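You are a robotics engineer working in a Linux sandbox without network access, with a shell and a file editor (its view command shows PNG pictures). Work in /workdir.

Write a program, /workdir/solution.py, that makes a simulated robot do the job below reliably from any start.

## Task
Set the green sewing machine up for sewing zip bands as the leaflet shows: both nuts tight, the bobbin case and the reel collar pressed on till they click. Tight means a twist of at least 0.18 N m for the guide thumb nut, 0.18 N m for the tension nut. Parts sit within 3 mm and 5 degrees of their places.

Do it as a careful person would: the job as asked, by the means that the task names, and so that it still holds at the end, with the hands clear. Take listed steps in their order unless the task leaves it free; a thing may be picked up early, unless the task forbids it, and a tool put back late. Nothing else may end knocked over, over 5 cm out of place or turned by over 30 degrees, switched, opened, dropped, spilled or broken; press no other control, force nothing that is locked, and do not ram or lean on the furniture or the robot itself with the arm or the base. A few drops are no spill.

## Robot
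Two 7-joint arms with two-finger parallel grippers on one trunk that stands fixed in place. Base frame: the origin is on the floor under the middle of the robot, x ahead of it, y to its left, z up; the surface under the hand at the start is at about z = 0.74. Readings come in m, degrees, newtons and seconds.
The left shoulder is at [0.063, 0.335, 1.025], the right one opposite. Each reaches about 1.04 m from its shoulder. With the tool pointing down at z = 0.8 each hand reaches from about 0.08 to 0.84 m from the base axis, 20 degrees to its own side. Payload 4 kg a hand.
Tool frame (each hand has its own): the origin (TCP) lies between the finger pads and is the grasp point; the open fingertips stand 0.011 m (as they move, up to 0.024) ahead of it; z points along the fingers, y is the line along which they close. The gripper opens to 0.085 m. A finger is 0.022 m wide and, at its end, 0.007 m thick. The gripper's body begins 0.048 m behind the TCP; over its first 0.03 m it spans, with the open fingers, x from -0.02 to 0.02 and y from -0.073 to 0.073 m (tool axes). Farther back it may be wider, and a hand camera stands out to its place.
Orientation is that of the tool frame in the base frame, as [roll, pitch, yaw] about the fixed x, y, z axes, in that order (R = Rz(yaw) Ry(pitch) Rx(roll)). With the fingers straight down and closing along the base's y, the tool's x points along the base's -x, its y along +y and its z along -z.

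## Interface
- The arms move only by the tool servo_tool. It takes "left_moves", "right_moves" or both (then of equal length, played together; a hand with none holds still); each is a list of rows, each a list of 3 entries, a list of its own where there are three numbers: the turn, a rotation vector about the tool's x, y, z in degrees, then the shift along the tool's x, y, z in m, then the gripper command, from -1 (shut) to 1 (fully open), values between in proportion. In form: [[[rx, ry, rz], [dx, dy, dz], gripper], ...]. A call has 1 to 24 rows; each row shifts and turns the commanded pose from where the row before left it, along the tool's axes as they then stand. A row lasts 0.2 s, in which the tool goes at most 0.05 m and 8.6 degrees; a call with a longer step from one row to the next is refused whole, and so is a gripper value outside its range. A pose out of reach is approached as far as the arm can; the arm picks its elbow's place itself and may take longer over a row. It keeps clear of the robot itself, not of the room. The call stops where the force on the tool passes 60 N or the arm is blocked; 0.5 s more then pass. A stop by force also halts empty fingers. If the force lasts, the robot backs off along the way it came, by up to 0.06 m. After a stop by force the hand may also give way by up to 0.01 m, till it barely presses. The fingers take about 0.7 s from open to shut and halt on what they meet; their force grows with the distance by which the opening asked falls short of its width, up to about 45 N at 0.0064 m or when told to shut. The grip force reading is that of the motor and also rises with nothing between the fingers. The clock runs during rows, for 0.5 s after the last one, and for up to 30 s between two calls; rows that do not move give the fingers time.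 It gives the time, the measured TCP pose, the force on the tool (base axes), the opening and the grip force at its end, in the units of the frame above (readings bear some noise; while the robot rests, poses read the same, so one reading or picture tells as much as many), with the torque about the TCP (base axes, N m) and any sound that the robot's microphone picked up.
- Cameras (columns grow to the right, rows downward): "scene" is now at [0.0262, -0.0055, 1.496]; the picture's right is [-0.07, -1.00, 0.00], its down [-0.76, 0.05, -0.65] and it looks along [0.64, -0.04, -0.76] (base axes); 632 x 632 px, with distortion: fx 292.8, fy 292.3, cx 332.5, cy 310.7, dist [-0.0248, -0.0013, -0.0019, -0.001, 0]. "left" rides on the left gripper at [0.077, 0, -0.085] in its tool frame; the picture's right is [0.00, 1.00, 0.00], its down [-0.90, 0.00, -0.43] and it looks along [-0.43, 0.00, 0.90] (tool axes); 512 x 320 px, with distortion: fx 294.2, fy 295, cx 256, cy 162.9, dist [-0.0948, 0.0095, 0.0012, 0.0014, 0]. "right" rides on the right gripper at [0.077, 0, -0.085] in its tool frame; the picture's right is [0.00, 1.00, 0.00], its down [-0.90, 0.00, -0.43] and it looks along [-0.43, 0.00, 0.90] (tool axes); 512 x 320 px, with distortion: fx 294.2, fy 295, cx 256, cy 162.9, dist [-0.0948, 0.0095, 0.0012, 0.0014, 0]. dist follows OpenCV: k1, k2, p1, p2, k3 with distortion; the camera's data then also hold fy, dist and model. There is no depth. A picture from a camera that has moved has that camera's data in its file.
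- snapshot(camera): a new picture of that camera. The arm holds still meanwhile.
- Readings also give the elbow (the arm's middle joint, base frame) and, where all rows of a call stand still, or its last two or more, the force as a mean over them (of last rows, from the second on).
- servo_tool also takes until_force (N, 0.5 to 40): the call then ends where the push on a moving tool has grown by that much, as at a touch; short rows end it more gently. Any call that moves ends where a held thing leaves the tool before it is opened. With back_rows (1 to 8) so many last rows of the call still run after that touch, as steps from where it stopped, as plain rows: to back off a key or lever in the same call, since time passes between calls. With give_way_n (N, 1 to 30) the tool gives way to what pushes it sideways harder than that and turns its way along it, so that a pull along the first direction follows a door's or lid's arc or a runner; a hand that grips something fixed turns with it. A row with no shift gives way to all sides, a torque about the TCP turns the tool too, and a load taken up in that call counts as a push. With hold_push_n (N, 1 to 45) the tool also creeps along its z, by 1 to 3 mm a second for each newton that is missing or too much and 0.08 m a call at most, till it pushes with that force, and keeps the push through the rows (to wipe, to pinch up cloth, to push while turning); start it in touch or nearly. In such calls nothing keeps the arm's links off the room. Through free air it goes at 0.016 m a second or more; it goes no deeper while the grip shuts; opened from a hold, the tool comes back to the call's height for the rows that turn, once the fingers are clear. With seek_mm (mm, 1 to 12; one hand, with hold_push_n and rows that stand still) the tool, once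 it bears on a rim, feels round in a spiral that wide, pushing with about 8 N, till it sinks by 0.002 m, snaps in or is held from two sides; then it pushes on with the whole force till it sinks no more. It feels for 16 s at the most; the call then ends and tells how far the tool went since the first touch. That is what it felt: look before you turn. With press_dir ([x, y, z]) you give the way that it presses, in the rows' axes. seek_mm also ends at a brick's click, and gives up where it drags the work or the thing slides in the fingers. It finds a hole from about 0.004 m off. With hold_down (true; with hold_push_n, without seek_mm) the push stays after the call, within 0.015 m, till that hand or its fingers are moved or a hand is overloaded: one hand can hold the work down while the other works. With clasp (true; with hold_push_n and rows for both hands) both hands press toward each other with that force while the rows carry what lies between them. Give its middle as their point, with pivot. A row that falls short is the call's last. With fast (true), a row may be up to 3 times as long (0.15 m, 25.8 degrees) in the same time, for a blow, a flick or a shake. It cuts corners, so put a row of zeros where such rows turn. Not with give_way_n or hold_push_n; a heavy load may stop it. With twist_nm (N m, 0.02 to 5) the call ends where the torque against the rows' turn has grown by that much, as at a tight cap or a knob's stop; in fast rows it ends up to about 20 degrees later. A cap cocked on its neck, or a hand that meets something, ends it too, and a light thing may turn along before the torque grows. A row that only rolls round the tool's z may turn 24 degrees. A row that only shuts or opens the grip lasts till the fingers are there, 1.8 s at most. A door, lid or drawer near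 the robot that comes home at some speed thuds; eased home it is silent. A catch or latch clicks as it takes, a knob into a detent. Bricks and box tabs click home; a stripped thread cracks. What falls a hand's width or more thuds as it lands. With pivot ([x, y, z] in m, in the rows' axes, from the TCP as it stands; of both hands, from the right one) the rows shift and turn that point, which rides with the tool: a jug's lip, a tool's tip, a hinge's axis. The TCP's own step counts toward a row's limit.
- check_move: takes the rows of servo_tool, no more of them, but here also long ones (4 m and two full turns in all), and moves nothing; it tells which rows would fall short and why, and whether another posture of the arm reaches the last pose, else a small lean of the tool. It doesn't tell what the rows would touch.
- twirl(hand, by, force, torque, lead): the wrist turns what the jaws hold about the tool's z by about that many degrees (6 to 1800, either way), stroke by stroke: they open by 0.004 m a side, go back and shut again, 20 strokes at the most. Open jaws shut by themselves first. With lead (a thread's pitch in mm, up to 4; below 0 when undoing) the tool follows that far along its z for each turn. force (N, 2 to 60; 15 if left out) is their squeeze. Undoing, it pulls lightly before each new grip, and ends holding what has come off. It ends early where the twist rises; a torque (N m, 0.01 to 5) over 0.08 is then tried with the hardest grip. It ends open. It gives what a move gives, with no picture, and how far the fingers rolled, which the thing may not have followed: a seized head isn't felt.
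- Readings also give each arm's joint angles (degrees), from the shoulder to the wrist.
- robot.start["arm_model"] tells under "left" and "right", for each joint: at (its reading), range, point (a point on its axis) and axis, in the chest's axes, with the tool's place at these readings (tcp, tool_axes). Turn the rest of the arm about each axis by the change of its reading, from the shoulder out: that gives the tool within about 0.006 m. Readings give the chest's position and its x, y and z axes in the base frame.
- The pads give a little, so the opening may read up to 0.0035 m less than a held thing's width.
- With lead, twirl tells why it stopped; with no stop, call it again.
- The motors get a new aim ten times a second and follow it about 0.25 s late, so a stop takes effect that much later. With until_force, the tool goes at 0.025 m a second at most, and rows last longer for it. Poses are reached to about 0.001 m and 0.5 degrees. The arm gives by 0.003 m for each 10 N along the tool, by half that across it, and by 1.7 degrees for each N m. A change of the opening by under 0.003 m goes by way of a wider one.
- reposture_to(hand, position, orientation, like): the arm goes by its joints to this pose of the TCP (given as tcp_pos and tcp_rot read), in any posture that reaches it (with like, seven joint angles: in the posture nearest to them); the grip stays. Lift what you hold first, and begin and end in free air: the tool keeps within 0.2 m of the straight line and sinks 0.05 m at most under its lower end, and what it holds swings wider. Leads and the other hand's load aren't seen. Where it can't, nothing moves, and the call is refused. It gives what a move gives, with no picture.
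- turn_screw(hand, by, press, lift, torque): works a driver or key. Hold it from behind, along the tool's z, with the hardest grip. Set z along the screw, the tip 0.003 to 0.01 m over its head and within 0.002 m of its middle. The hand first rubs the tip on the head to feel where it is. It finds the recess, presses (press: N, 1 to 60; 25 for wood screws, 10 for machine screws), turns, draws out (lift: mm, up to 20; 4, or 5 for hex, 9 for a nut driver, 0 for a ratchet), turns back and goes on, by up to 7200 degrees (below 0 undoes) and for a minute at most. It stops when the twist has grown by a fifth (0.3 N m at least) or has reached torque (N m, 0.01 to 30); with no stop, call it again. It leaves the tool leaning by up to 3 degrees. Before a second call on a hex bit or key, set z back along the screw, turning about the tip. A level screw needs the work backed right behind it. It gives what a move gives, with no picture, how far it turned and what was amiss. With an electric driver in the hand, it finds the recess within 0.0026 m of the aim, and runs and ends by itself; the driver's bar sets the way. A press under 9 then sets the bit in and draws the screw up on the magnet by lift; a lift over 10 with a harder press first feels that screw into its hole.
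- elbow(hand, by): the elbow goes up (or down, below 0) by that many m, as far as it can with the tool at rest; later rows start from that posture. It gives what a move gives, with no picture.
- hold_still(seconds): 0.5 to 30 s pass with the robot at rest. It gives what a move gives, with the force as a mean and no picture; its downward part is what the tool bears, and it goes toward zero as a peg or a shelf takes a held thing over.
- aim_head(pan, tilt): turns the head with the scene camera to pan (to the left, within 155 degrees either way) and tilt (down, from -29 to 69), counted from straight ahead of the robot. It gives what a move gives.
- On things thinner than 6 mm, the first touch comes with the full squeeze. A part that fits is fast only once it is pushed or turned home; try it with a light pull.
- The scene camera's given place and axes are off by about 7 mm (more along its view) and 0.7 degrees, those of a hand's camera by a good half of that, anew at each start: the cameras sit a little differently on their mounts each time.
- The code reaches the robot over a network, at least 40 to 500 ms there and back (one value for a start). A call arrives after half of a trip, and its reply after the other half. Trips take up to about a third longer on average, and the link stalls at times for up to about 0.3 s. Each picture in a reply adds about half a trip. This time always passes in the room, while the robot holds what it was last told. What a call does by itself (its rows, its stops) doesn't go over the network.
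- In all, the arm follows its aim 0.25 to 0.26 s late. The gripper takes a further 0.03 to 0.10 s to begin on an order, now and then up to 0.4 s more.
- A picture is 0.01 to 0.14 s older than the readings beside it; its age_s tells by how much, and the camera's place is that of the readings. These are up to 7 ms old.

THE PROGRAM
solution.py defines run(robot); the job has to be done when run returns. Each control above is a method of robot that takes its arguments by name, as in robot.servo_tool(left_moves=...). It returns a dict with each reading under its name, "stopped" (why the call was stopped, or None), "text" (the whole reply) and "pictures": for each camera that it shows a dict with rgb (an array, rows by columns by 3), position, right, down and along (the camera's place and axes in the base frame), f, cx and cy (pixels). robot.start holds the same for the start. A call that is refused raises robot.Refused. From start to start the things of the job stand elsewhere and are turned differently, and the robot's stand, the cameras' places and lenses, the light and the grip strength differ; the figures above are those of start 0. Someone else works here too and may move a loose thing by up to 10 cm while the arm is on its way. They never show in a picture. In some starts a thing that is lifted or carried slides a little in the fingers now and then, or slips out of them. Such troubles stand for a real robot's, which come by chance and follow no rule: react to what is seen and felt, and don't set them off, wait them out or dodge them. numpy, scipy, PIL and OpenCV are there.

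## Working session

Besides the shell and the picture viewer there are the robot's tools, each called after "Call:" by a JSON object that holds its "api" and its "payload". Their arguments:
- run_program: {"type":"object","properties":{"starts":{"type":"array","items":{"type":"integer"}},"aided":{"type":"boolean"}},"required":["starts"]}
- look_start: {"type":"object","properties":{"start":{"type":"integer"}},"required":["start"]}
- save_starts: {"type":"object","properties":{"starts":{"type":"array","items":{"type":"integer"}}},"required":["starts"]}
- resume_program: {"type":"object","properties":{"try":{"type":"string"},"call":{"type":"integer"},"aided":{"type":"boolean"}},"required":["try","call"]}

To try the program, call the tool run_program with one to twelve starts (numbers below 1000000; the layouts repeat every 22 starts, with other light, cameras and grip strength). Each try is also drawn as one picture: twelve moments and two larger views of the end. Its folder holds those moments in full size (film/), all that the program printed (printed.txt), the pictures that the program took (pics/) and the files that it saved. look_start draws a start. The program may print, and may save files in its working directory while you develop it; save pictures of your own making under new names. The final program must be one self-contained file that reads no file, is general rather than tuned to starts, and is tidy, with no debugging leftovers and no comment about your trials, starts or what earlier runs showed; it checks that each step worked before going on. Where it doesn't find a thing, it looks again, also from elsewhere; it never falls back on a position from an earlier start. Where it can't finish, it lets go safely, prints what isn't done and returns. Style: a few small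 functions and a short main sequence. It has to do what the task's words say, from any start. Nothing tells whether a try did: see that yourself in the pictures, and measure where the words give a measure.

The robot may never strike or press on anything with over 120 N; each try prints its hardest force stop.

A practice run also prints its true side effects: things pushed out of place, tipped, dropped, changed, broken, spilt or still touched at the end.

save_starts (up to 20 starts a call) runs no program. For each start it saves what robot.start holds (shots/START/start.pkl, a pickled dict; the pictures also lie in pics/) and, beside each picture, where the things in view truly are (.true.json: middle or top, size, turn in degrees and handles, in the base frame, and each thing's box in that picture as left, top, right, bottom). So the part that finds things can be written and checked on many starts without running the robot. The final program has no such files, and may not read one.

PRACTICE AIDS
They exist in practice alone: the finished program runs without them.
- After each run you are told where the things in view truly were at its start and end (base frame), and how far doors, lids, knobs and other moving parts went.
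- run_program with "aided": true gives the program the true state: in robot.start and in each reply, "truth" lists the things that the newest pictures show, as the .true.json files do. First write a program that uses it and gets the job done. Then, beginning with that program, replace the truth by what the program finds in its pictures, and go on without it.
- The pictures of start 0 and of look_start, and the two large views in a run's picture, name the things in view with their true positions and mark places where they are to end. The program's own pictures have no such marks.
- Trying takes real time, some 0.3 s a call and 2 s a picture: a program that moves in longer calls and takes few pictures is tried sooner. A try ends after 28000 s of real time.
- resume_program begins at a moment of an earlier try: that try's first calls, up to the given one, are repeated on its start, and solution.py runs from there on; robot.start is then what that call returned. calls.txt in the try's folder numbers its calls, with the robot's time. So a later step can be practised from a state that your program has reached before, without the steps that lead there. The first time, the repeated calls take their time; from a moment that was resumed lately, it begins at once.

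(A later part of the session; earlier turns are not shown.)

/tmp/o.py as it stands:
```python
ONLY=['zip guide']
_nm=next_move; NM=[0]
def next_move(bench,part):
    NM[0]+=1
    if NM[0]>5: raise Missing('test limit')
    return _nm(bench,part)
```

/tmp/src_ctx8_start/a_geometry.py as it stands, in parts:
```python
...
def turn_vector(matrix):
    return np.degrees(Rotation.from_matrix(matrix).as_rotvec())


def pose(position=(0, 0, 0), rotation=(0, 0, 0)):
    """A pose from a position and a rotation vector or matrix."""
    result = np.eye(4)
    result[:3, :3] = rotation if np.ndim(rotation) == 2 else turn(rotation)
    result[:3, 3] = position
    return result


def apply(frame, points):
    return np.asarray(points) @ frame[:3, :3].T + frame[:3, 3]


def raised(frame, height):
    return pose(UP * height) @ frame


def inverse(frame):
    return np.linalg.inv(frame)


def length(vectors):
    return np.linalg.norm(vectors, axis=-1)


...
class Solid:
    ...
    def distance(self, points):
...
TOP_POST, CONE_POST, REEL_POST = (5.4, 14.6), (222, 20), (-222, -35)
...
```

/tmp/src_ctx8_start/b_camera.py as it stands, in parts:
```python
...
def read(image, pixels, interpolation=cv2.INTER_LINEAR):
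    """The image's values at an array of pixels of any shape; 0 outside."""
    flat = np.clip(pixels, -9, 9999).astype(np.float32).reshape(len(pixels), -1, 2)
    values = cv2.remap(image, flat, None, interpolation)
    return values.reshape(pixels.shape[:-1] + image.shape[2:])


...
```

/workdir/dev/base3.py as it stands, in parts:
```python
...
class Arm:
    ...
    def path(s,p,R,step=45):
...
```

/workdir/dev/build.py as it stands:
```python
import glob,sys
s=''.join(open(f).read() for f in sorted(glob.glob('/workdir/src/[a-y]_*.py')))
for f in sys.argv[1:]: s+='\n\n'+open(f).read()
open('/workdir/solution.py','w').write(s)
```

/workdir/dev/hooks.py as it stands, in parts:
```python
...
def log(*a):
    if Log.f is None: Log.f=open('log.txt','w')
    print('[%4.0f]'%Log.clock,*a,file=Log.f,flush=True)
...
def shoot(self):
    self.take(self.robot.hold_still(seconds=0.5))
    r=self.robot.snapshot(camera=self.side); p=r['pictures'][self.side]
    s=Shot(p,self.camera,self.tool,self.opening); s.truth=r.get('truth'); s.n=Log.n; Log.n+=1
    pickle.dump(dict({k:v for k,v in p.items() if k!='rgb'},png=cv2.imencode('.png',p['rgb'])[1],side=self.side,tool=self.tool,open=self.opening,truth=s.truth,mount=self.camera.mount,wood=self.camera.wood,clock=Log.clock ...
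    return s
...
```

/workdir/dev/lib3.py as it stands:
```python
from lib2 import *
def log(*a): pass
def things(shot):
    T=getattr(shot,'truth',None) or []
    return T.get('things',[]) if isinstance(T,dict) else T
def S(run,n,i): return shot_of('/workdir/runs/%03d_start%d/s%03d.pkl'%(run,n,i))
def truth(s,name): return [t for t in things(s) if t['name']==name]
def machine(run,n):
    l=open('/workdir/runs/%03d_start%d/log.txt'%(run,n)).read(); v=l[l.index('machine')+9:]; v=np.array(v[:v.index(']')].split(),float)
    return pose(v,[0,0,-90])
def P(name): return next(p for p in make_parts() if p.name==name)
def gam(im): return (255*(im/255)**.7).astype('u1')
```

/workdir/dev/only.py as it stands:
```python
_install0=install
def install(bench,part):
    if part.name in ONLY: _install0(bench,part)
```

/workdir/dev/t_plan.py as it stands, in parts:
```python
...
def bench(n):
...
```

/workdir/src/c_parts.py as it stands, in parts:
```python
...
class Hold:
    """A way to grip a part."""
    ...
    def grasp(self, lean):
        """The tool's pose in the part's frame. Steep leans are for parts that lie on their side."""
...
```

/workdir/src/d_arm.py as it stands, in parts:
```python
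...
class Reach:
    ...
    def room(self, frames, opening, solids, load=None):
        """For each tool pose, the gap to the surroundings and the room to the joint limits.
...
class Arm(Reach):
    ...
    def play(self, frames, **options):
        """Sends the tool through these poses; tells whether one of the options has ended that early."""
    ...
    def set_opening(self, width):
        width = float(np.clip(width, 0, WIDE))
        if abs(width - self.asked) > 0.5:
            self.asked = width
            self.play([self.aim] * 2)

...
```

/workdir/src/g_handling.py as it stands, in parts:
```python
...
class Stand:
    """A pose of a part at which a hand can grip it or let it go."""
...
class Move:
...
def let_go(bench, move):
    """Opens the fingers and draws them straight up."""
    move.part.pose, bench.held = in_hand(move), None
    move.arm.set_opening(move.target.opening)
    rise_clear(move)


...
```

```bash
cd /workdir && for s in 2 9 14; do echo == $s; cut -c1-200 runs/039_start$s/log.txt | grep -v STOCK; done
```

```text
== 2
[ 106] machine [637.1  20.2 740. ] misfit 0.18
[ 147] inspect zip guide [ 623. -210.  750.] -> (array([ 622.7, -210.5,  750. ]), 0, 'sure 0.53', 'shots', 20, 'true', (array([-0.4,  0.7,  0.1]), 1, np.float64(0.2)))
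[ 147] MOVE unhook zip guide right w 37.2 lean -25 tilt 0 [654, -198, 782, 119, -12, 22] 16 1.4 0.0 -> [676, -237, 782, 119, -12, 22] 10 0.0 0.0
[ 163] hover zip guide support 0.58 [-1.3  0.6  0. ]
[ 170] gripped off [ 0.9  0.4 -0. ] opening -1.1 [2.4 1.1 0.2]
[ 171] slid [1.  0.2 0.1] [-0.8  3.8  0. ] 36.1
[ 172] slid [ 1.1 -0.1  0. ] [-2.7  8.  -0.7] 36.1
[ 173] slid [ 1.2 -0.8 -0.3] [-5.   9.2  0.5] 36.1
[ 174] slid [ 1.4 -1.3 -0.3] [-6.9 11.8  1.6] 36.1
[ 175] slid [ 1.8 -1.8 -0.3] [-8.  11.6  2. ] 36.1
[ 176] slid [ 2.8 -3.3 -0.4] [-10.1  15.1   0.8] 36.1
[ 178] slid [ 3.9 -5.6 -0.7] [-10.9  16.3   1.9] 36.1
[ 179] slid [ 5.3 -7.9 -1.1] [-10.   15.5   3.2] 36.1
[ 180] slid [ 6.3 -9.9 -1. ] [-11.4  18.1   1.6] 36.1
[ 181] slid [  9.5 -15.8  -1.7] [-8.3 16.  -0.1] 36.1
[ 182] slid [ 11.9 -20.3  -1.8] [-7.4 13.4  0.3] 36.1
[ 183] slid [ 13.8 -23.5  -1.6] [-8.1 14.   0.1] 36.1
[ 184] slid [ 15.8 -26.9  -1.9] [-7.2 13.2  1.4] 36.1
[ 219] inspect zip guide [ 638. -237.  748.] -> (array([ 622.2, -210.9,  750. ]), 0, 'sure 0.61', 'shots', 25, 'true', (array([1. , 0. , 0.1]), 1, np.float64(0.4)))
[ 219] MOVE unhook zip guide right w 37.2 lean -25 tilt 0 [654, -199, 782, 119, -12, 22] 16 1.0 0.0 -> [675, -238, 782, 119, -12, 22] 10 0.0 0.0
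[ 229] hover zip guide support 0.59 [-0.1  0.1  0. ]
[ 236] gripped off [0.7 0.7 0.4] opening -1.4 [1.6 1.2 0.4]
[ 237] slid [0.9 0.8 0.4] [-1.7  3.9  2.1] 35.8
[ 238] slid [1.  0.5 0.4] [-1.8  6.2  0.1] 35.8
[ 239] slid [ 1.2 -0.   0.4] [-3.   8.5  2.8] 35.8
[ 240] slid [ 1.6 -0.7  0.3] [-6.3 11.5  2. ] 35.8
[ 241] slid [ 2.3 -2.1  0.3] [-7.9 13.7  0.4] 35.8
[ 242] slid [ 3.8 -4.5  0.1] [-8.  14.5  2.1] 35.8
[ 243] slid [ 4.8 -6.6 -0.5] [-10.4  15.5   3.4] 35.8
[ 244] slid [ 6.2 -8.6 -0.3] [-9.3 15.2  0.6] 35.8
[ 245] slid [  7.3 -11.1  -0.7] [-8.8 16.3  0.7] 35.8
[ 246] slid [  8.8 -13.5  -0.9] [-9.8 17.1  0. ] 35.8
[ 247] slid [ 12.6 -20.6  -1.3] [-6.4 13.7 -0.2] 35.8
[ 248] slid [ 14.  -22.8  -1.2] [-6.9 15.   1.6] 35.8
[ 249] slid [ 16.8 -28.8  -1.3] [-4.6 10.8  0.8] 34.1
[ 285] inspect zip guide [ 639. -240.  748.] -> (array([ 622.5, -211.7,  750. ]), 0, 'sure 0.62', 'shots', 30, 'true', (array([0.8, 0.8, 0.1]), 1, np.float64(0.7)))
[ 285] MOVE unhook zip guide right w 37.2 lean -25 tilt 0 [654, -199, 782, 118, -12, 22] 16 0.5 0.0 -> [675, -238, 782, 118, -12, 22] 10 0.0 0.0
[ 297] hover zip guide support 0.60 [-0.3  0.6  0. ]
[ 304] gripped off [0.6 0.7 0.4] opening -1.1 [ 2.9  1.3 -0.2]
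[ 305] slid [0.7 0.6 0.5] [ 1.3  3.6 -0.4] 36.1
[ 306] slid [0.8 0.3 0.5] [-0.8  5.7  0.9] 36.1
[ 307] slid [ 1.3 -0.2  0.6] [-2.6  8.4  1.9] 36.1
[ 308] slid [ 1.8 -0.9  0.6] [-4.4 11.2  1.4] 36.1
[ 309] slid [ 2.6 -2.1  0.6] [-6.7 14.1  1.5] 36.1
[ 310] slid [ 3.7 -4.2  0.3] [-7.8 13.1  1.3] 36.1
[ 311] slid [ 4.9 -6.3  0.1] [-9.2 13.8  1.4] 36.1
[ 312] slid [ 6.4 -8.9 -0. ] [-8.2 14.4  1.6] 36.1
[ 314] slid [  7.7 -11.7  -0.2] [-8.1 14.9  2.1] 36.1
[ 314] slid [ 10.4 -16.8  -0.8] [-6.2 12.3  2. ] 36.1
[ 316] slid [ 12.  -19.5  -0.7] [-7.3 13.4  0. ] 36.1
[ 317] slid [ 13.  -21.4  -0.7] [-7.9 13.4  0.3] 36.1
[ 318] slid [ 15.1 -25.1  -0.6] [-7.2 13.8 -0.1] 35.5
[ 352] inspect zip guide [ 637. -237.  749.] -> (array([ 622.6, -211.7,  750. ]), 0, 'sure 0.60', 'shots', 35, 'true', (array([0.7, 0.9, 0.1]), 1, np.float64(-0.1)))
[ 352] MOVE unhook zip guide right w 37.2 lean -25 tilt 0 [654, -200, 782, 118, -12, 22] 16 0.4 0.0 -> [675, -238, 782, 118, -12, 22] 10 0.0 0.0
[ 362] hover zip guide support 0.62 [-0.2  0.2  0. ]
[ 369] gripped off [1.2 0.1 0.2] opening -1.4 [1.7 0.7 0.2]
[ 370] slid [1.  0.3 0.9] [ 2.7  4.3 -0.1] 35.8
[ 371] slid [1.1 0.  0.9] [ 0.2  6.2 -0.2] 35.8
[ 372] slid [ 1.1 -0.4  0.7] [-4.3  7.2  3.9] 35.8
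[ 373] slid [ 1.4 -0.9  0.6] [-4.5 10.1  1.8] 35.8
[ 374] slid [ 2.2 -1.4  0.6] [-5.5 12.9  0.1] 35.8
[ 375] slid [ 2.9 -3.   0.5] [-8.7 14.8  2.7] 35.8
[ 376] slid [ 4.  -4.7  0.3] [-8.7 15.6  1.1] 35.8
[ 377] slid [  6.6 -10.   -0.4] [-7.9 14.1  1.2] 35.8
[ 378] slid [  7.3 -10.9  -0.5] [-10.2  16.5   2.5] 35.8
[ 379] slid [  7.6 -12.2  -0.7] [-10.6  17.5   0.8] 35.8
[ 380] slid [ 11.2 -18.4  -0.6] [-7.2 13.   1.7] 35.8
[ 381] slid [ 13.1 -21.9  -0.8] [-6.7 13.2  0. ] 35.8
[ 382] slid [ 14.5 -24.5  -1. ] [-5.9 13.6  0.7] 35.8
[ 415] inspect zip guide [ 637. -236.  748.] -> (array([ 622.8, -212.2,  750. ]), 0, 'sure 0.61', 'shots', 40, 'true', (array([0.5, 0.3, 0.1]), 1, np.float64(0.2)))
[ 415] MOVE unhook zip guide right w 37.2 lean -25 tilt 0 [654, -200, 782, 118, -12, 22] 16 0.2 0.0 -> [674, -238, 782, 118, -12, 22] 10 0.0 0.0
[ 428] hover zip guide support 0.59 [-0.3  0.5  0. ]
[ 435] gripped off [0.9 0.3 0.5] opening -1.2 [ 1.8  0.1 -0.1]
[ 436] slid [1.1 0.1 0.5] [-1.8  3.4  2.5] 36.0
[ 437] slid [ 1.2 -0.1  0.4] [-1.3  5.6  0.3] 36.0
[ 438] slid [ 1.4 -0.3  0.8] [-3.4  9.4  0.6] 36.0
[ 439] slid [ 1.7 -0.8  0.8] [-5.5 11.4  0.6] 36.0
[ 440] slid [ 2.2 -1.5  0.3] [-6.3 13.9  1.9] 36.0
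[ 441] slid [ 2.7 -2.8  0.3] [-7.2 14.5  1.9] 36.0
[ 442] slid [ 4.  -5.5  0. ] [-7.5 15.9  1.6] 36.0
[ 443] slid [ 5.9 -8.4 -0.3] [-9.  14.7  2.3] 36.0
[ 444] slid [  6.6 -10.1  -0.3] [-9.3 15.1  2.5] 36.0
[ 445] slid [  7.9 -12.4  -0.8] [-9.4 16.8  2.7] 36.0
[ 446] slid [  9.3 -15.2  -0.9] [-9.6 16.2  1.2] 36.0
[ 447] slid [ 12.3 -20.3  -1.1] [-8.4 14.3  0.8] 36.0
[ 448] slid [ 13.4 -22.6  -1.4] [-10.   16.2   0.8] 36.0
[ 454] END
== 9
[ 157] REACH row 1 [-19.7, 27.8, -16.9, 128.1, -31.9, 19.4, 94.8] [-31.7, 14.1, 3.5, 87.4, -1.1, 78.6, 35.4] [0.4305, 0.2758, 0.8254] [0.3998, -0.5604, 1.0603]
[ 166] inspect tension spring [453. 233. 740.] -> (array([453.2, 233.4, 740. ]), 0, 'sure 0.50', 'shots', 20, 'true', (array([-0.3, -0.4,  0.4]), 0, None))
[ 166] machine [586.9  20.2 740. ] misfit 0.20
[ 193] REACH row 1 [-32.2, 14.3, 2.7, 87.3, -0.7, 78.8, 34.8] [-12.0, 63.9, -14.8, 59.4, -40.5, 60.7, 107.3] [0.4002, 0.5602, 1.0603] [0.7351, -0.1672, 0.841]
[ 194] inspect zip guide [753. -64. 740.] -> (array([753.2, -63.8, 740. ]), 0, 'sure 0.63', 'shots', 22, 'true', (array([-0.5, -0. ,  0.1]), 0, np.float64(-0.4)))
[ 194] MOVE set_down zip guide right w 37.2 lean 6 tilt 0 [725, -45, 770, 236, 3, 5] 16 0.5 0.0 -> [412, 9, 770, 105, 2, -6] 10 0.0 0.0
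[ 209] hover zip guide support 0.68 [ 0.2  0.  -0. ]
[ 216] gripped off [-0.3  0.1  0.2] opening -1.1 [-0.1  0.1  0.4]
[ 235] REACH row 1 [-32.2, 14.3, 2.7, 87.3, -0.7, 78.8, 34.8] [59.2, 42.1, 20.0, 93.1, -10.8, 49.8, -111.2] [0.4002, 0.5602, 1.0602] [0.4126, 0.0095, 0.8156]
[ 249] REACH row 1 [-32.2, 14.3, 2.7, 87.3, -0.7, 78.8, 34.8] [71.1, 39.4, 14.7, 86.5, 9.3, 65.2, -123.7] [0.4002, 0.5602, 1.0602] [0.3551, 0.0405, 0.8795]
[ 257] inspect zip guide [380.  -1. 740.] -> (array([379.3,  -1.4, 740. ]), 0, 'sure 0.65', 'shots', 25, 'true', (array([0. , 0.5, 0.1]), 0, np.float64(0.2)))
[ 257] MOVE fit zip guide right w 37.2 lean -25 tilt 0 [411, 11, 772, 285, 6, -24] 16 0.0 0.0 -> [523, 88, 808, 360, 25, 0] 10 0.8 0.0
[ 273] REACH row 1 [-32.2, 14.3, 2.7, 87.3, -0.7, 78.8, 34.8] [54.8, 49.9, -1.4, 79.4, 21.1, 69.1, 38.1] [0.4002, 0.5602, 1.0602] [0.4108, 0.0106, 0.8162]
[ 275] hover zip guide support 0.64 [0.3 0.  0. ]
[ 282] gripped off [-0.2  0.1  0.1] opening -0.9 [ 0.  -0.1  0.2]
[ 296] in hand zip guide shot 28 support 0.62 [-0.3  0.  -0.1] tilt 1.8 true (array([-0.1, -0.1, -0.2]), 0, np.float64(0.2))
[ 299] lowered 3 short 0.5 [-0.5 -0.1 -0.6] 
[ 304] seated zip guide support 0.54 [0.2 0.7 0.3] tilt 0.7  true (array([0.1, 1.1, 0.5]), 0, np.float64(-0.0))
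[ 314] END
== 14
[ 155] inspect tension spring [755. 312. 739.] -> (array([755.8, 311.9, 740. ]), 0, 'sure 0.46', 'shots', 20, 'true', (array([0.1, 0.1, 0.4]), 0, None))
[ 155] machine [586.8  70.  740. ] misfit 0.19
[ 175] REACH row 1 [-29.3, 14.1, 6.6, 87.5, -1.7, 78.5, 36.2] [-6.2, 70.6, -0.3, 39.5, -50.3, 73.9, 102.7] [0.4008, 0.5609, 1.0602] [0.7884, -0.1757, 0.8496]
[ 176] inspect zip guide [808. -77. 740.] -> (array([807.1, -77.3, 740. ]), 0, 'sure 0.65', 'shots', 22, 'true', (array([0.7, 0.5, 0.1]), 0, np.float64(-0.3)))
[ 176] MOVE set_down zip guide right w 37.2 lean 18 tilt 0 [787, -51, 772, 215, 15, 10] 16 0.0 0.0 -> [364, -30, 772, 330, -16, 9] 10 0.0 0.0
[ 194] hover zip guide support 0.51 [-0.1  0.1  0. ]
[ 201] gripped off [-0.3 -0.4  0.5] opening -1.2 [0.  0.  0.3]
[ 239] inspect zip guide [380.  -0. 748.] -> (array([378.5,   0.7, 740. ]), 0, 'sure 0.69', 'shots', 25, 'true', (array([-0.6,  0.1,  0.1]), 0, np.float64(-0.4)))
[ 239] MOVE fit zip guide right w 37.2 lean -25 tilt 0 [365, -30, 772, 149, -22, 13] 16 0.0 0.0 -> [523, 138, 808, 360, 25, 0] 10 0.3 0.0
[ 256] REACH row 1 [-29.3, 14.1, 6.6, 87.5, -1.7, 78.5, 36.2] [43.0, 42.6, 21.7, 99.9, -40.2, 62.4, -28.6] [0.4008, 0.5608, 1.0602] [0.364, -0.0301, 0.8166]
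[ 257] hover zip guide support 0.64 [-1.5  0.2  0. ]
[ 264] gripped off [ 0.4 -1.3  0.1] opening -1.0 [0.  0.2 0.3]
[ 275] TROUBLE zip guide it slipped out of the fingers
[ 275] opening 29.3 force [-0.1  0.8  0.2]
[ 287] inspect zip guide [425.  62. 740.] -> (array([423.6,  77.6, 740. ]), 0, 'sure 0.67', 'shots', 28, 'true', (array([-0.3,  0.5,  0.1]), 0, np.float64(0.0)))
[ 287] MOVE fit zip guide right w 37.2 lean -25 tilt 0 [454, 93, 772, 289, 8, -24] 16 4.3 0.0 -> [523, 138, 808, 360, 25, 0] 10 0.3 0.0
[ 297] hover zip guide support 0.66 [ 0.3 -0.6  0. ]
[ 304] gripped off [ 0.4 -0.1  0.1] opening -1.3 [-0.1  0.2  0.2]
[ 317] in hand zip guide shot 31 support 0.59 [-0.3  0.1 -0.6] tilt 1.5 true (array([-0.3,  0.3, -0.3]), 0, np.float64(0.0))
[ 320] lowered 3 short 0.4 [-0.2 -0.1  0.5] 
[ 324] seated zip guide support 0.57 [-0.   1.   0.6] tilt 0.9  true (array([-0.8,  0.3,  0.4]), 0, np.float64(-0.0))
[ 335] END
```

```bash
cd /workdir && cat dev/view.py && R=70 python dev/view.py 039 2 'zip guide' 20 21 22 23 24 25
```

```text
# view.py run start name shot... : crops with truth centre
from lib3 import *
run,n=int(sys.argv[1]),int(sys.argv[2]); name=sys.argv[3]; ims=[]; R=float(os.environ.get('R',70))
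for i in map(int,sys.argv[4:]):
    s=S(run,n,i); T=truth(s,name)
    if T: c=np.multiply(T[0]['centre'],1e3); print(i,s.side,c,T[0]['tilt'],T[0]['yaw']); im=crop(s,c,R,400)[0]
    else: im=cv2.resize(s.rgb.astype('u1'),(640,400)); print(i,'no truth')
    ims.append(gam(im))
cv2.imwrite('/workdir/v/a.png',np.hstack(ims)[...,::-1])
20 right [ 622. -210.  757.] 1 -151.0
21 right [ 622. -210.  757.] 1 -151.0
22 right [ 622. -210.  757.] 1 -151.0
23 right [ 623. -211.  757.] 1 -151.0
24 right [ 623. -211.  757.] 1 -151.0
25 right [ 623. -211.  757.] 1 -151.0
```

View /workdir/v/a.png

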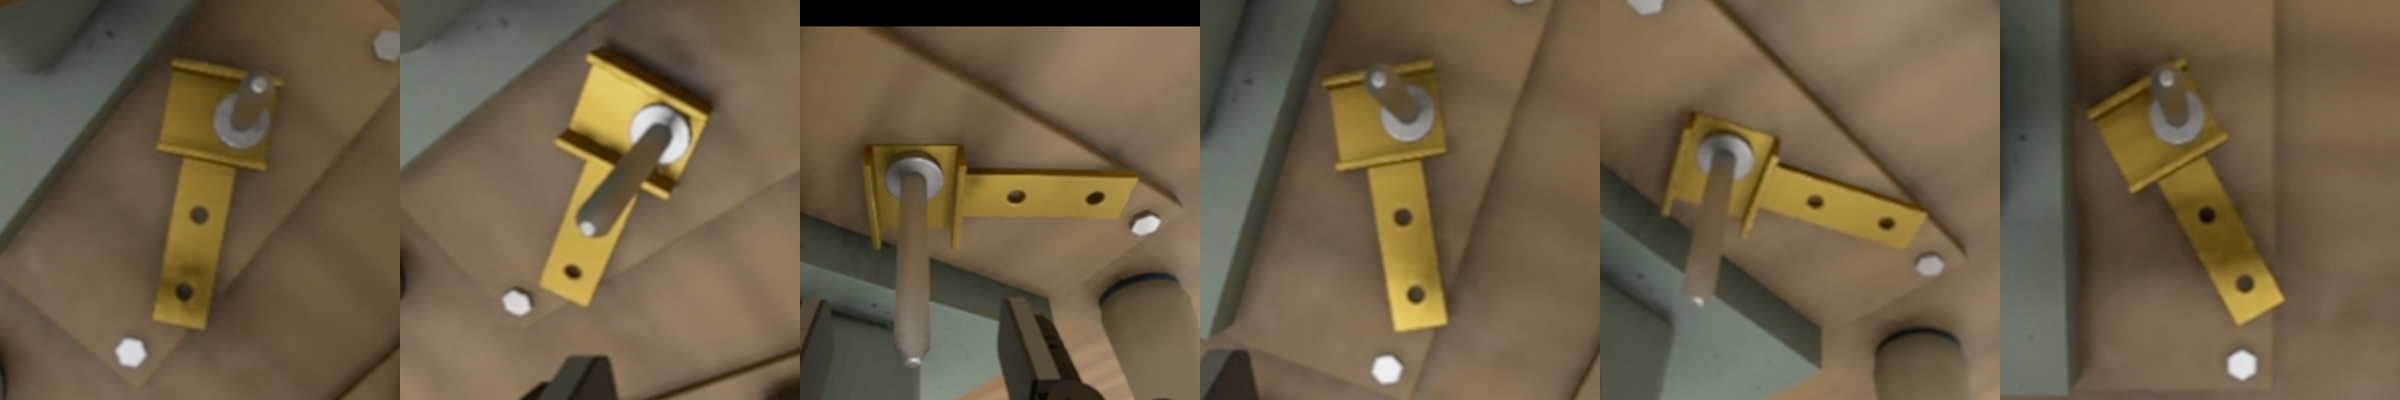

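```bash
cd /workdir && cat /tmp/t12.py; cat dev/lib3.py | head -50
```

```text
import sys; sys.path.insert(0,'/workdir/dev')
from t_plan import *
b=bench(2); part=b.parts[3]
m=plan_unhooking(b,part); print(m and (m.arm.side,m.width,m.grasp[2,0],m.source,m.target))
from lib2 import *
def log(*a): pass
def things(shot):
    T=getattr(shot,'truth',None) or []
    return T.get('things',[]) if isinstance(T,dict) else T
def S(run,n,i): return shot_of('/workdir/runs/%03d_start%d/s%03d.pkl'%(run,n,i))
def truth(s,name): return [t for t in things(s) if t['name']==name]
def machine(run,n):
    l=open('/workdir/runs/%03d_start%d/log.txt'%(run,n)).read(); v=l[l.index('machine')+9:]; v=np.array(v[:v.index(']')].split(),float)
    return pose(v,[0,0,-90])
def P(name): return next(p for p in make_parts() if p.name==name)
def gam(im): return (255*(im/255)**.7).astype('u1')
```

```bash
cd /workdir && cat > /tmp/t12.py <<'EOF'
import sys; sys.path.insert(0,'/workdir/dev')
from t_plan import *
b=bench(2); part=b.parts[3]
print(part.pose.round(1))
shoulder = apply(inverse(part.pose) @ b.machine, [*CONE_POST, 11.5]); print(shoulder)
solids=b.solids(part)
for mid in (-15.5,-13,-11):
  for yaw in (0,180):
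    for lean in (0,-6,6,-12,12,-18,18,-25,25,-32,32):
        h=Hold(43.6,1.5,mid,yaw,False); g=h.grasp(lean)
        for arm in b.arms:
            fr=np.array([part.pose@pose([0,y,0])@g for y in np.linspace(0,45,10)])
            gaps,ease=arm.room(fr,43.6,solids)
            g0=arm.room(np.array([raised(fr[0],z) for z in range(0,50,8)]),43.6+9,solids)[0]
            if gaps.min()>0 and ease.min()>3: print(mid,yaw,lean,arm.side,gaps.round(1),g0.round(1),ease.min().round())
EOF
python /tmp/t12.py
```

```text
[[  -0.9    0.5    0.   622.3]
 [  -0.5   -0.9   -0.  -210. ]
 [  -0.     0.     1.   750. ]
 [   0.     0.     0.     1. ]]
[-34.1   9.7   1.5]
-15.5 180 -18 right [5.1 5.1 5.1 5.1 5.1 4.4 2.4 1.2 2.1 2.7] [6.6 7.4 9.7 9.9 8.4 4.  3.3] 4.0
-13 180 -18 right [5.1 5.1 5.1 5.1 5.1 4.9 4.4 3.7 4.3 4.8] [ 6.6  8.6 10.9 12.  10.   6.1  5. ] 4.0
-11 180 -18 right [5.1 5.1 5.1 5.1 5.1 5.1 4.5 4.4 4.5 5.1] [ 6.6  9.6 11.9 13.7 11.4  7.8  6.2] 4.0
```

```bash
cd /workdir && cat > /tmp/u.py <<'EOF'
def plan_unhooking(bench, part):
    shoulder = apply(inverse(part.pose) @ bench.machine, [*CONE_POST, 11.5])
    if part.round or min(solid.distance(shoulder) for solid in part.solids) > 2:
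        return None
    slid = part.pose @ np.array([pose([0, shoulder[1] + side * (part.radius + 14), 0]) for side in (1, -1)])
    g=Hold(43.6,1.2,-13,180,False).grasp(-18)
    return Move(bench.arms[1],part,43.6,g,Stand(part.pose,53,45,0),Stand(slid[0],53,45,0))
def unhook(bench, move):
    arm, way = move.arm, move.target.pose[:3, 3] - move.source.pose[:3, 3]
    start = arm.aim
    arm.set_opening(0)
    for d in np.arange(3,70,3):
        arm.play([pose(way/length(way)*d) @ start] * 2)
        log('slid', d, arm.tool[:3, 3] - start[:3, 3], arm.force, arm.torque*10, arm.opening)
        if d%12==0: arm.shoot()
        if length(arm.force)>48 or length(arm.tool[:3, 3] - start[:3, 3])>length(way): break
    arm.play([pose(arm.tool[:3,3]-start[:3,3])@start]*3)
    let_go(bench, move)
EOF
sed -i 's/NM\[0\]>5/NM[0]>2/' /tmp/o.py; python dev/build.py dev/hooks.py dev/only.py /tmp/o.py /tmp/u.py
```

```text
(no output)
```

Call:
{"api": "run_program", "payload": {"starts": [2], "aided": true}}

```text
start 2: the program ran to its end; ended at 271 s after 150 calls; force stops 0; side effects: none; picture: runs/040_start2/film.png
truly, at the start (base frame, m): large bobbin middle [0.577, 0.415, 0.761], turned -90.0 degrees; bay cover plate middle [0.468, 0.425, 0.747], turned 3.0 degrees; zip guide middle [0.622, -0.21, 0.757], turned -151.0 degrees; tension disc middle [0.488, -0.329, 0.759], turned -98.0 degrees; tension disc middle [0.479, -0.397, 0.759], turned -98.0 degrees; tension spring middle [0.59, 0.482, 0.749], turned 46.0 degrees; cone dish middle [0.626, -0.353, 0.761], turned -98.0 degrees; small thread cone middle [0.488, -0.177, 0.791], turned -130.0 degrees; zip reel middle [0.71, 0.524, 0.755], turned -20.0 degrees; bobbin case middle [0.516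, 0.027, 0.746], turned 30.0 degrees; tension nut middle [0.498, 0.327, 0.748], turned 108.0 degrees
truly, at the end (base frame, m): large bobbin middle [0.577, 0.415, 0.761], turned -90.0 degrees; bay cover plate middle [0.468, 0.425, 0.747], turned 3.0 degrees; zip guide middle [0.624, -0.213, 0.757], turned -150.0 degrees; tension disc middle [0.488, -0.329, 0.759], turned -98.0 degrees; tension disc middle [0.479, -0.397, 0.759], turned -98.0 degrees; tension spring middle [0.59, 0.482, 0.749], turned 46.0 degrees; cone dish middle [0.626, -0.353, 0.761], turned -98.0 degrees; small thread cone middle [0.488, -0.177, 0.791], turned -130.0 degrees; zip reel middle [0.71, 0.524, 0.755], turned -20.0 degrees; bobbin case middle [0.516, 0.027, 0.746], turned 30.0 degrees; guide thumb nut middle [0.791, -0.001, 0.748], turned 44.0 degrees; tension nut middle [0.498, 0.327, 0.748], turned 108.0 degrees; reel collar middle [0.794, 0.089, 0.746], turned -169.0 degrees; scrap tray middle [0.617, 0.67, 0.752], turned -90.0 degrees; parts block middle [0.553, -0.373, 0.748], turned -98.0 degrees; folded yellow t-shirt middle [0.489, -0.875, 0.771], turned -89.0 degrees
Stopped: test limit. Not done: bobbin case, large bobbin, bay cover plate, zip guide, guide thumb nut, tension disc, tension disc, tension spring, tension nut, cone dish, small thread cone, zip reel, reel collar
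```

```bash
cd /workdir && cut -c1-200 runs/040_start2/log.txt | grep -v STOCK
```

```text
[ 107] machine [636.9  20.1 740. ] misfit 0.15
[ 148] inspect zip guide [ 623. -210.  749.] -> (array([ 622.6, -210.1,  750. ]), 0, 'sure 0.57', 'shots', 20, 'true', (array([-0.3,  0.3,  0.1]), 1, np.float64(0.2)))
[ 148] MOVE unhook zip guide right w 43.6 lean -18 tilt 0 [633, -204, 775, 29, 16, 9] 9 0 0.0 -> [655, -244, 775, 29, 16, 9] 9 0 0.0
[ 164] REACH row 1 [-33.4, 14.2, 1.0, 87.5, -0.1, 78.4, 34.4] [20.9, 42.0, 18.9, 95.2, -36.8, 32.2, -130.3] [0.4002, 0.5599, 1.0593] [0.6335, -0.2051, 0.8208]
[ 165] hover zip guide support 0.53 [-0.   0.1 -0. ]
[ 172] gripped off [ 0.3 -0.1  0.3] opening 0.5 [-0.1 -0.1  0.1]
[ 174] slid 3 [ 0.4 -0.3 -1. ] [-1.3  2.2 -0.4] [-0.9 -0.7  0.3] 44.1
[ 176] slid 6 [ 0.5 -0.4 -1.2] [-2.2  5.5 -1.6] [-0.4 -0.2 -0.3] 44.1
[ 176] slid 9 [ 0.6 -0.2 -1.4] [-5.3  9.8  0.2] [-1.2 -0.3  1.6] 44.1
[ 178] slid 12 [ 0.7 -0.3 -1.4] [-4.9  9.9  0.4] [ 0.1 -0.3 -0.3] 44.1
[ 180] slid 15 [ 0.9 -0.4 -1.6] [-8.9 10.4  2.8] [3.8 2.  0.3] 44.1
[ 181] slid 18 [ 1.1 -0.5 -1.8] [-11.4  15.3   1.5] [2.9 2.2 1.7] 44.1
[ 182] slid 21 [ 1.1 -0.8 -1.9] [-11.9  16.8   4.3] [3.4 1.8 0.7] 44.1
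[ 183] slid 24 [ 1.2 -0.8 -1.9] [-13.5  21.2   0.3] [-0.1  0.3  1.8] 44.1
[ 186] slid 27 [ 1.4 -1.  -1.9] [-15.3  21.5   5.3] [4.9 2.8 0.6] 44.1
[ 187] slid 30 [ 1.6 -1.1 -1.8] [-15.2  26.    2.1] [0.2 0.5 1.5] 44.1
[ 188] slid 33 [ 1.7 -1.3 -1.7] [-17.5  26.5   3.3] [0.8 1.6 0.4] 44.1
[ 189] slid 36 [ 1.9 -1.5 -1.6] [-15.9  30.8   1.3] [ 0.6 -0.1  3.1] 44.1
[ 191] slid 39 [ 2.1 -1.8 -1.5] [-16.9  29.6   4.5] [ 2.3  1.2 -0.5] 44.1
[ 193] TROUBLE zip guide the right arm was stopped: stopped in row 2 (right hand): the arm was blocked (hand on something outside); the commanded pose is now the measured one
[ 216] inspect zip guide [ 627. -219.  750.] -> (array([ 623.3, -211.7,  750. ]), 0, 'sure 0.63', 'shots', 26, 'true', (array([ 0. , -0.2,  0.1]), 1, np.float64(0.6)))
[ 216] MOVE unhook zip guide right w 43.6 lean -18 tilt 0 [634, -206, 775, 29, 16, 9] 9 0 0.0 -> [655, -244, 775, 29, 16, 9] 9 0 0.0
[ 229] hover zip guide support 0.51 [-0.4  0.1 -0. ]
[ 239] gripped off [-0.  -0.   0.1] opening 0.5 [ 0.  -0.1  0.1]
[ 241] slid 3 [ 0.  -0.1 -0.4] [-1.2  2.5  0.4] [ 0.1 -0.7 -0.2] 44.1
[ 242] slid 6 [ 0.1 -0.1 -0.5] [-4.4  5.4  1.5] [ 1.3  1.2 -0.4] 44.1
[ 244] slid 9 [ 0.3  0.  -0.8] [-6.5  7.9  3. ] [3.1 2.1 1.1] 44.1
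[ 244] slid 12 [ 0.4 -0.1 -1. ] [-6.6 11.5 -0.8] [2.1 1.3 1.1] 44.1
[ 247] slid 15 [ 0.6 -0.2 -1.1] [-10.7  12.9   3.3] [3.4 2.1 1.1] 44.1
[ 248] slid 18 [ 0.8 -0.3 -1.1] [-11.7  16.2   1. ] [0.9 1.2 2.2] 44.1
[ 249] slid 21 [ 1.  -0.5 -1.1] [-12.8  17.5   4.5] [4.6 2.9 0.6] 44.1
[ 250] slid 24 [ 1.1 -0.6 -1. ] [-14.2  19.1   4.1] [4.3 2.6 1. ] 44.1
[ 252] slid 27 [ 1.4 -0.8 -1. ] [-15.2  22.8   2.4] [-1.  1.  1.] 44.1
[ 254] slid 30 [ 1.6 -0.8 -1. ] [-18.2  23.6   5.4] [2.1 2.4 1.3] 44.1
[ 254] slid 33 [ 1.7 -1.  -0.9] [-16.6  26.3   4.3] [2.1 2.7 0.2] 44.1
[ 256] slid 36 [ 1.8 -1.1 -0.8] [-16.2  29.6   4.7] [1.6 1.7 0.9] 44.1
[ 258] TROUBLE zip guide the right arm was stopped: stopped in row 2 (right hand): the arm was blocked (hand on something outside); the commanded pose is now the measured one
[ 270] END
```

```bash
cd /workdir && python - <<'EOF'
s=open('/tmp/u.py').read()
s=s[:s.index('def unhook')]+'''def unhook(bench, move):
    arm, way = move.arm, move.target.pose[:3, 3] - move.source.pose[:3, 3]
    start = arm.aim
    arm.set_opening(0)
    for d in range(50):
        try: arm.play([arm.aim] * 24, hold_push_n=(30,30,30,38,38,38,45)[min(d,6)], press_dir=(way/length(way)@start[:3,:3]).tolist())
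        except Trouble as t: log(t)
        log('slid', d, arm.tool[:3, 3] - start[:3, 3], turn_vector(arm.tool[:3,:3]@start[:3,:3].T), arm.force, arm.torque*10, arm.opening)
        if d==0: log(arm.reply['text'])
        if d%8==0: arm.shoot()
        if length(arm.tool[:3, 3] - start[:3, 3])>length(way)-3: break
    arm.play([arm.aim]*3, hold_push_n=1, press_dir=(way/length(way)@start[:3,:3]).tolist())
    log('eased', arm.tool[:3, 3] - start[:3, 3], arm.force)
    arm.aim=arm.tool
    let_go(bench, move)
'''
open('/tmp/u.py','w').write(s)
EOF
python dev/build.py dev/hooks.py dev/only.py /tmp/o.py /tmp/u.py
```

```text
(no output)
```

Call:
{"api": "run_program", "payload": {"starts": [2], "aided": true}}

```text
start 2: the program ran to its end; ended at 334 s after 140 calls; force stops 1, the hardest at 60 N; side effects: none; picture: runs/041_start2/film.png
truly, at the start (base frame, m): large bobbin middle [0.577, 0.415, 0.761], turned -90.0 degrees; bay cover plate middle [0.468, 0.425, 0.747], turned 3.0 degrees; zip guide middle [0.622, -0.21, 0.757], turned -151.0 degrees; tension disc middle [0.488, -0.329, 0.759], turned -98.0 degrees; tension disc middle [0.479, -0.397, 0.759], turned -98.0 degrees; tension spring middle [0.59, 0.482, 0.749], turned 46.0 degrees; cone dish middle [0.626, -0.353, 0.761], turned -98.0 degrees; small thread cone middle [0.488, -0.177, 0.791], turned -130.0 degrees; zip reel middle [0.71, 0.524, 0.755], turned -20.0 degrees; bobbin case middle [0.516, 0.027, 0.746], turned 30.0 degrees; tension nut middle [0.498, 0.327, 0.748], turned 108.0 degrees
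truly, at the end (base frame, m): large bobbin middle [0.577, 0.415, 0.761], turned -90.0 degrees; bay cover plate middle [0.468, 0.425, 0.747], turned 3.0 degrees; zip guide middle [0.626, -0.216, 0.757], turned -148.0 degrees; tension disc middle [0.488, -0.329, 0.759], turned -98.0 degrees; tension disc middle [0.479, -0.397, 0.759], turned -98.0 degrees; tension spring middle [0.59, 0.482, 0.749], turned 46.0 degrees; cone dish middle [0.626, -0.353, 0.761], turned -98.0 degrees; small thread cone middle [0.488, -0.177, 0.791], turned -130.0 degrees; zip reel middle [0.71, 0.524, 0.755], turned -20.0 degrees; bobbin case middle [0.516, 0.027, 0.746], turned 30.0 degrees; guide thumb nut middle [0.791, -0.001, 0.748], turned 44.0 degrees; tension nut middle [0.498, 0.327, 0.748], turned 108.0 degrees; reel collar middle [0.794, 0.089, 0.746], turned -169.0 degrees; scrap tray middle [0.617, 0.67, 0.752], turned -90.0 degrees; parts block middle [0.553, -0.373, 0.748], turned -98.0 degrees; folded yellow t-shirt middle [0.489, -0.875, 0.771], turned -89.0 degrees
Stopped: test limit. Not done: bobbin case, large bobbin, bay cover plate, zip guide, guide thumb nut, tension disc, tension disc, tension spring, tension nut, cone dish, small thread cone, zip reel, reel collar
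```

```bash
cd /workdir && cut -c1-260 runs/041_start2/log.txt | grep -v STOCK | head -90
```

```text
[ 107] machine [637.1  20.3 740. ] misfit 0.17
[ 148] inspect zip guide [ 623. -210.  750.] -> (array([ 622.2, -210.3,  750. ]), 0, 'sure 0.58', 'shots', 20, 'true', (array([0. , 0.5, 0.1]), 1, np.float64(0.2)))
[ 148] MOVE unhook zip guide right w 43.6 lean -18 tilt 0 [633, -205, 775, 29, 16, 9] 9 0 0.0 -> [654, -244, 775, 29, 16, 9] 9 0 0.0
[ 163] REACH row 1 [-32.2, 13.9, 2.7, 87.8, -0.6, 78.1, 35.0] [20.2, 41.9, 17.8, 95.2, -35.6, 32.0, -131.1] [0.4, 0.5596, 1.0594] [0.6334, -0.205, 0.8207]
[ 164] hover zip guide support 0.52 [ 0.8  0.7 -0. ]
[ 171] gripped off [-0.1 -0.4 -0.4] opening 0.2 [ 0.3 -0.7  0.1]
[ 178] slid 0 [ 1.  -1.2 -0.5] [1.4 1.1 1.7] [-15.9  21.3   4.9] [0.6 0.2 2.7] 43.8
[ 178] clock: 177.6
left_tcp_pos: [0.3996, 0.5602, 1.0594]
left_tcp_rot: [-180.0, -0.1, -0.1]
left_force: [0.3, 0.5, 0.9]
left_mean force: [-0.15, 0.03, 0.12]
left_ft_torque: [0.01, 0.03, 0.0]
left_opening: 0.0852
left_gripper_force: 0.1
left_joint angles: [-32.2, 13.9, 2.7, 87.8, -0.6, 78.1, 35.0]
left_elbow: [0.1444, 0.3868, 1.4327]
right_tcp_pos: [0.634, -0.2052, 0.7751]
right_tcp_rot: [178.1, 17.7, -150.1]
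right_force: [-18.2, 24.1, 6.7]
right_mean force: [-15.95, 21.3, 4.92]
right_ft_torque: [0.06, 0.02, 0.27]
right_opening: 0.0438
right_gripper_force: 36.7
right_joint angles: [15.5, 46.8, 12.6, 94.9, -39.1, 28.4, -124.9]
right_elbow: [0.3579, -0.2543, 1.3123]
right joints allow a turn about the tool's z of: [70.0, -360.0]
chest position: [-0.0006, 0.0005, 1.0248]
chest axes: [[1.0, 0.0, 0.0005], [0.0, 1.0, -0.0006], [-0.0005, 0.0006, 1.0]]
head pan, tilt: [3.0, 55.5]
[ 184] slid 1 [ 1.5 -1.6 -0.6] [1.4 1.  1.7] [-17.6  24.6   5.5] [-1.3  0.7  0.1] 43.8
[ 190] slid 2 [ 2.1 -1.9 -0.6] [1.4 1.1 1.7] [-17.8  24.4   5.5] [3.7 2.  1.9] 43.8
[ 196] the right arm was stopped: stopped in row 24 (right hand): the arm was blocked (hand on something outside); the commanded pose is now the measured one
[ 196] slid 3 [ 2.5 -2.9  0.2] [2.6 2.3 2.6] [-15.1  32.8   5.1] [1.2 0.8 0. ] 44.2
[ 202] the right arm was stopped: stopped in row 24 (right hand): the arm was blocked (hand on something outside); the commanded pose is now the measured one
[ 202] slid 4 [ 3.9 -4.4  1.6] [5.2 5.1 5.3] [-17.4  26.   10.5] [-0.6 -0.3 -1.3] 44.2
[ 208] the right arm was stopped: stopped in row 24 (right hand): the arm was blocked (hand on something outside); the commanded pose is now the measured one
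[ 208] slid 5 [ 5.2 -5.6  2.7] [7.2 8.  7.7] [-18.9  23.7  13.9] [-4.  -3.2  0.4] 44.8
[ 210] it slipped out of the fingers
[ 210] slid 6 [ 14.2 -17.8   8.9] [ 9.2  9.5 10.4] [-16.3  12.1  12.1] [0.6 0.4 6.7] 16.6
[ 215] slid 7 [ 67.5 -84.4  -9.6] [8.7 8.8 8.8] [-0.5  0.6  1.9] [0.3 0.2 0. ] 0.0
[ 217] eased [ 67.4 -84.4  -9.6] [-0.4  1.   3.5]
[ 265] inspect zip guide [ 687. -292.  742.] -> (array([ 624.2, -213.7,  750. ]), 0, 'sure 0.64', 'shots', 28, 'true', (array([0.1, 0.8, 0.1]), 1, np.float64(0.5)))
[ 265] MOVE unhook zip guide right w 43.6 lean -18 tilt 0 [634, -208, 775, 31, 16, 9] 9 0 0.0 -> [656, -244, 775, 31, 16, 9] 9 0 0.0
[ 278] hover zip guide support 0.48 [ 0.4  0.7 -0. ]
[ 285] gripped off [-0.1 -0.1 -0.4] opening 0.1 [-0.5  0.3  0.3]
[ 291] slid 0 [ 1.5 -0.7 -0.4] [1.4 1.1 1.9] [-16.8  20.8   4.7] [3.5 3.1 2. ] 43.7
[ 291] clock: 291.2
left_tcp_pos: [0.3991, 0.5595, 1.0594]
left_tcp_rot: [-179.9, -0.1, -0.1]
left_force: [0.2, 0.0, 0.3]
left_mean force: [-0.12, 0.0, 0.01]
left_ft_torque: [0.01, 0.02, 0.0]
left_opening: 0.0852
left_gripper_force: 0.1
left_joint angles: [-32.1, 13.9, 2.7, 87.9, -0.6, 78.1, 34.9]
left_elbow: [0.1439, 0.3887, 1.4326]
right_tcp_pos: [0.6359, -0.208, 0.7749]
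right_tcp_rot: [178.1, 17.7, -148.2]
right_force: [-17.0, 22.9, 6.2]
right_mean force: [-16.79, 20.78, 4.73]
right_ft_torque: [0.35, 0.31, 0.2]
right_opening: 0.0437
right_gripper_force: 36.6
right_joint angles: [15.6, 47.2, 13.8, 94.3, -40.9, 30.0, -121.1]
right_elbow: [0.36, -0.2517, 1.3106]
right joints allow a turn about the tool's z of: [70.0, -360.0]
chest position: [-0.0006, 0.0005, 1.0249]
chest axes: [[1.0, 0.0, 0.0005], [0.0, 1.0, -0.0005], [-0.0005, 0.0005, 1.0]]
head pan, tilt: [3.0, 55.5]
stops so far: 3
[ 298] slid 1 [ 2.1 -1.1 -0.3] [1.3 1.1 1.9] [-18.4  23.9   5.6] [-0.3  0.7  1.4] 43.7
[ 303] slid 2 [ 2.5 -1.4 -0.3] [1.3 1.2 1.9] [-18.7  23.7   5.5] [3.7 3.6 1.1] 43.7
[ 309] the right arm was stopped: stopped in row 24 (right hand): the arm was blocked (hand on something outside); the commanded pose is now the measured one
[ 309] slid 3 [ 3.  -2.4  0.9] [2.6 2.7 3.1] [-15.2  32.2   5.2] [-4.3 -2.7 -0.3] 44.2
[ 315] the right arm was stopped: stopped in row 24 (right hand): the arm was blocked (hand on something outside); the commanded pose is now the measured one
[ 315] slid 4 [ 4.5 -3.9  2.4] [5.4 6.  5.8] [-17.8  24.7  10.8] [-0.7 -0.4  0. ] 44.8
[ 320] the right arm was stopped: stopped in row 23 (right hand): the force on the tool passed its limit at 60 N (the readings are from after the stop); the commanded pose is now the measured one
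[ 320] slid 5 [ 17.7 -23.8  11.3] [7.8 8.5 7.2] [-19.9  21.2  14.1] [-3.2 -1.  -0.1] 0.2
[ 322] it slipped out of the fingers
[ 322] slid 6 [ 25.6 -31.3   3.6] [7.8 9.2 7.6] [-4.7 -2.3 10.7] [-0.2  0.3 -0.2] 0.2
[ 323] eased [ 26.3 -32.1   2.5] [0.3 0.1 0.2]
[ 334] END
```

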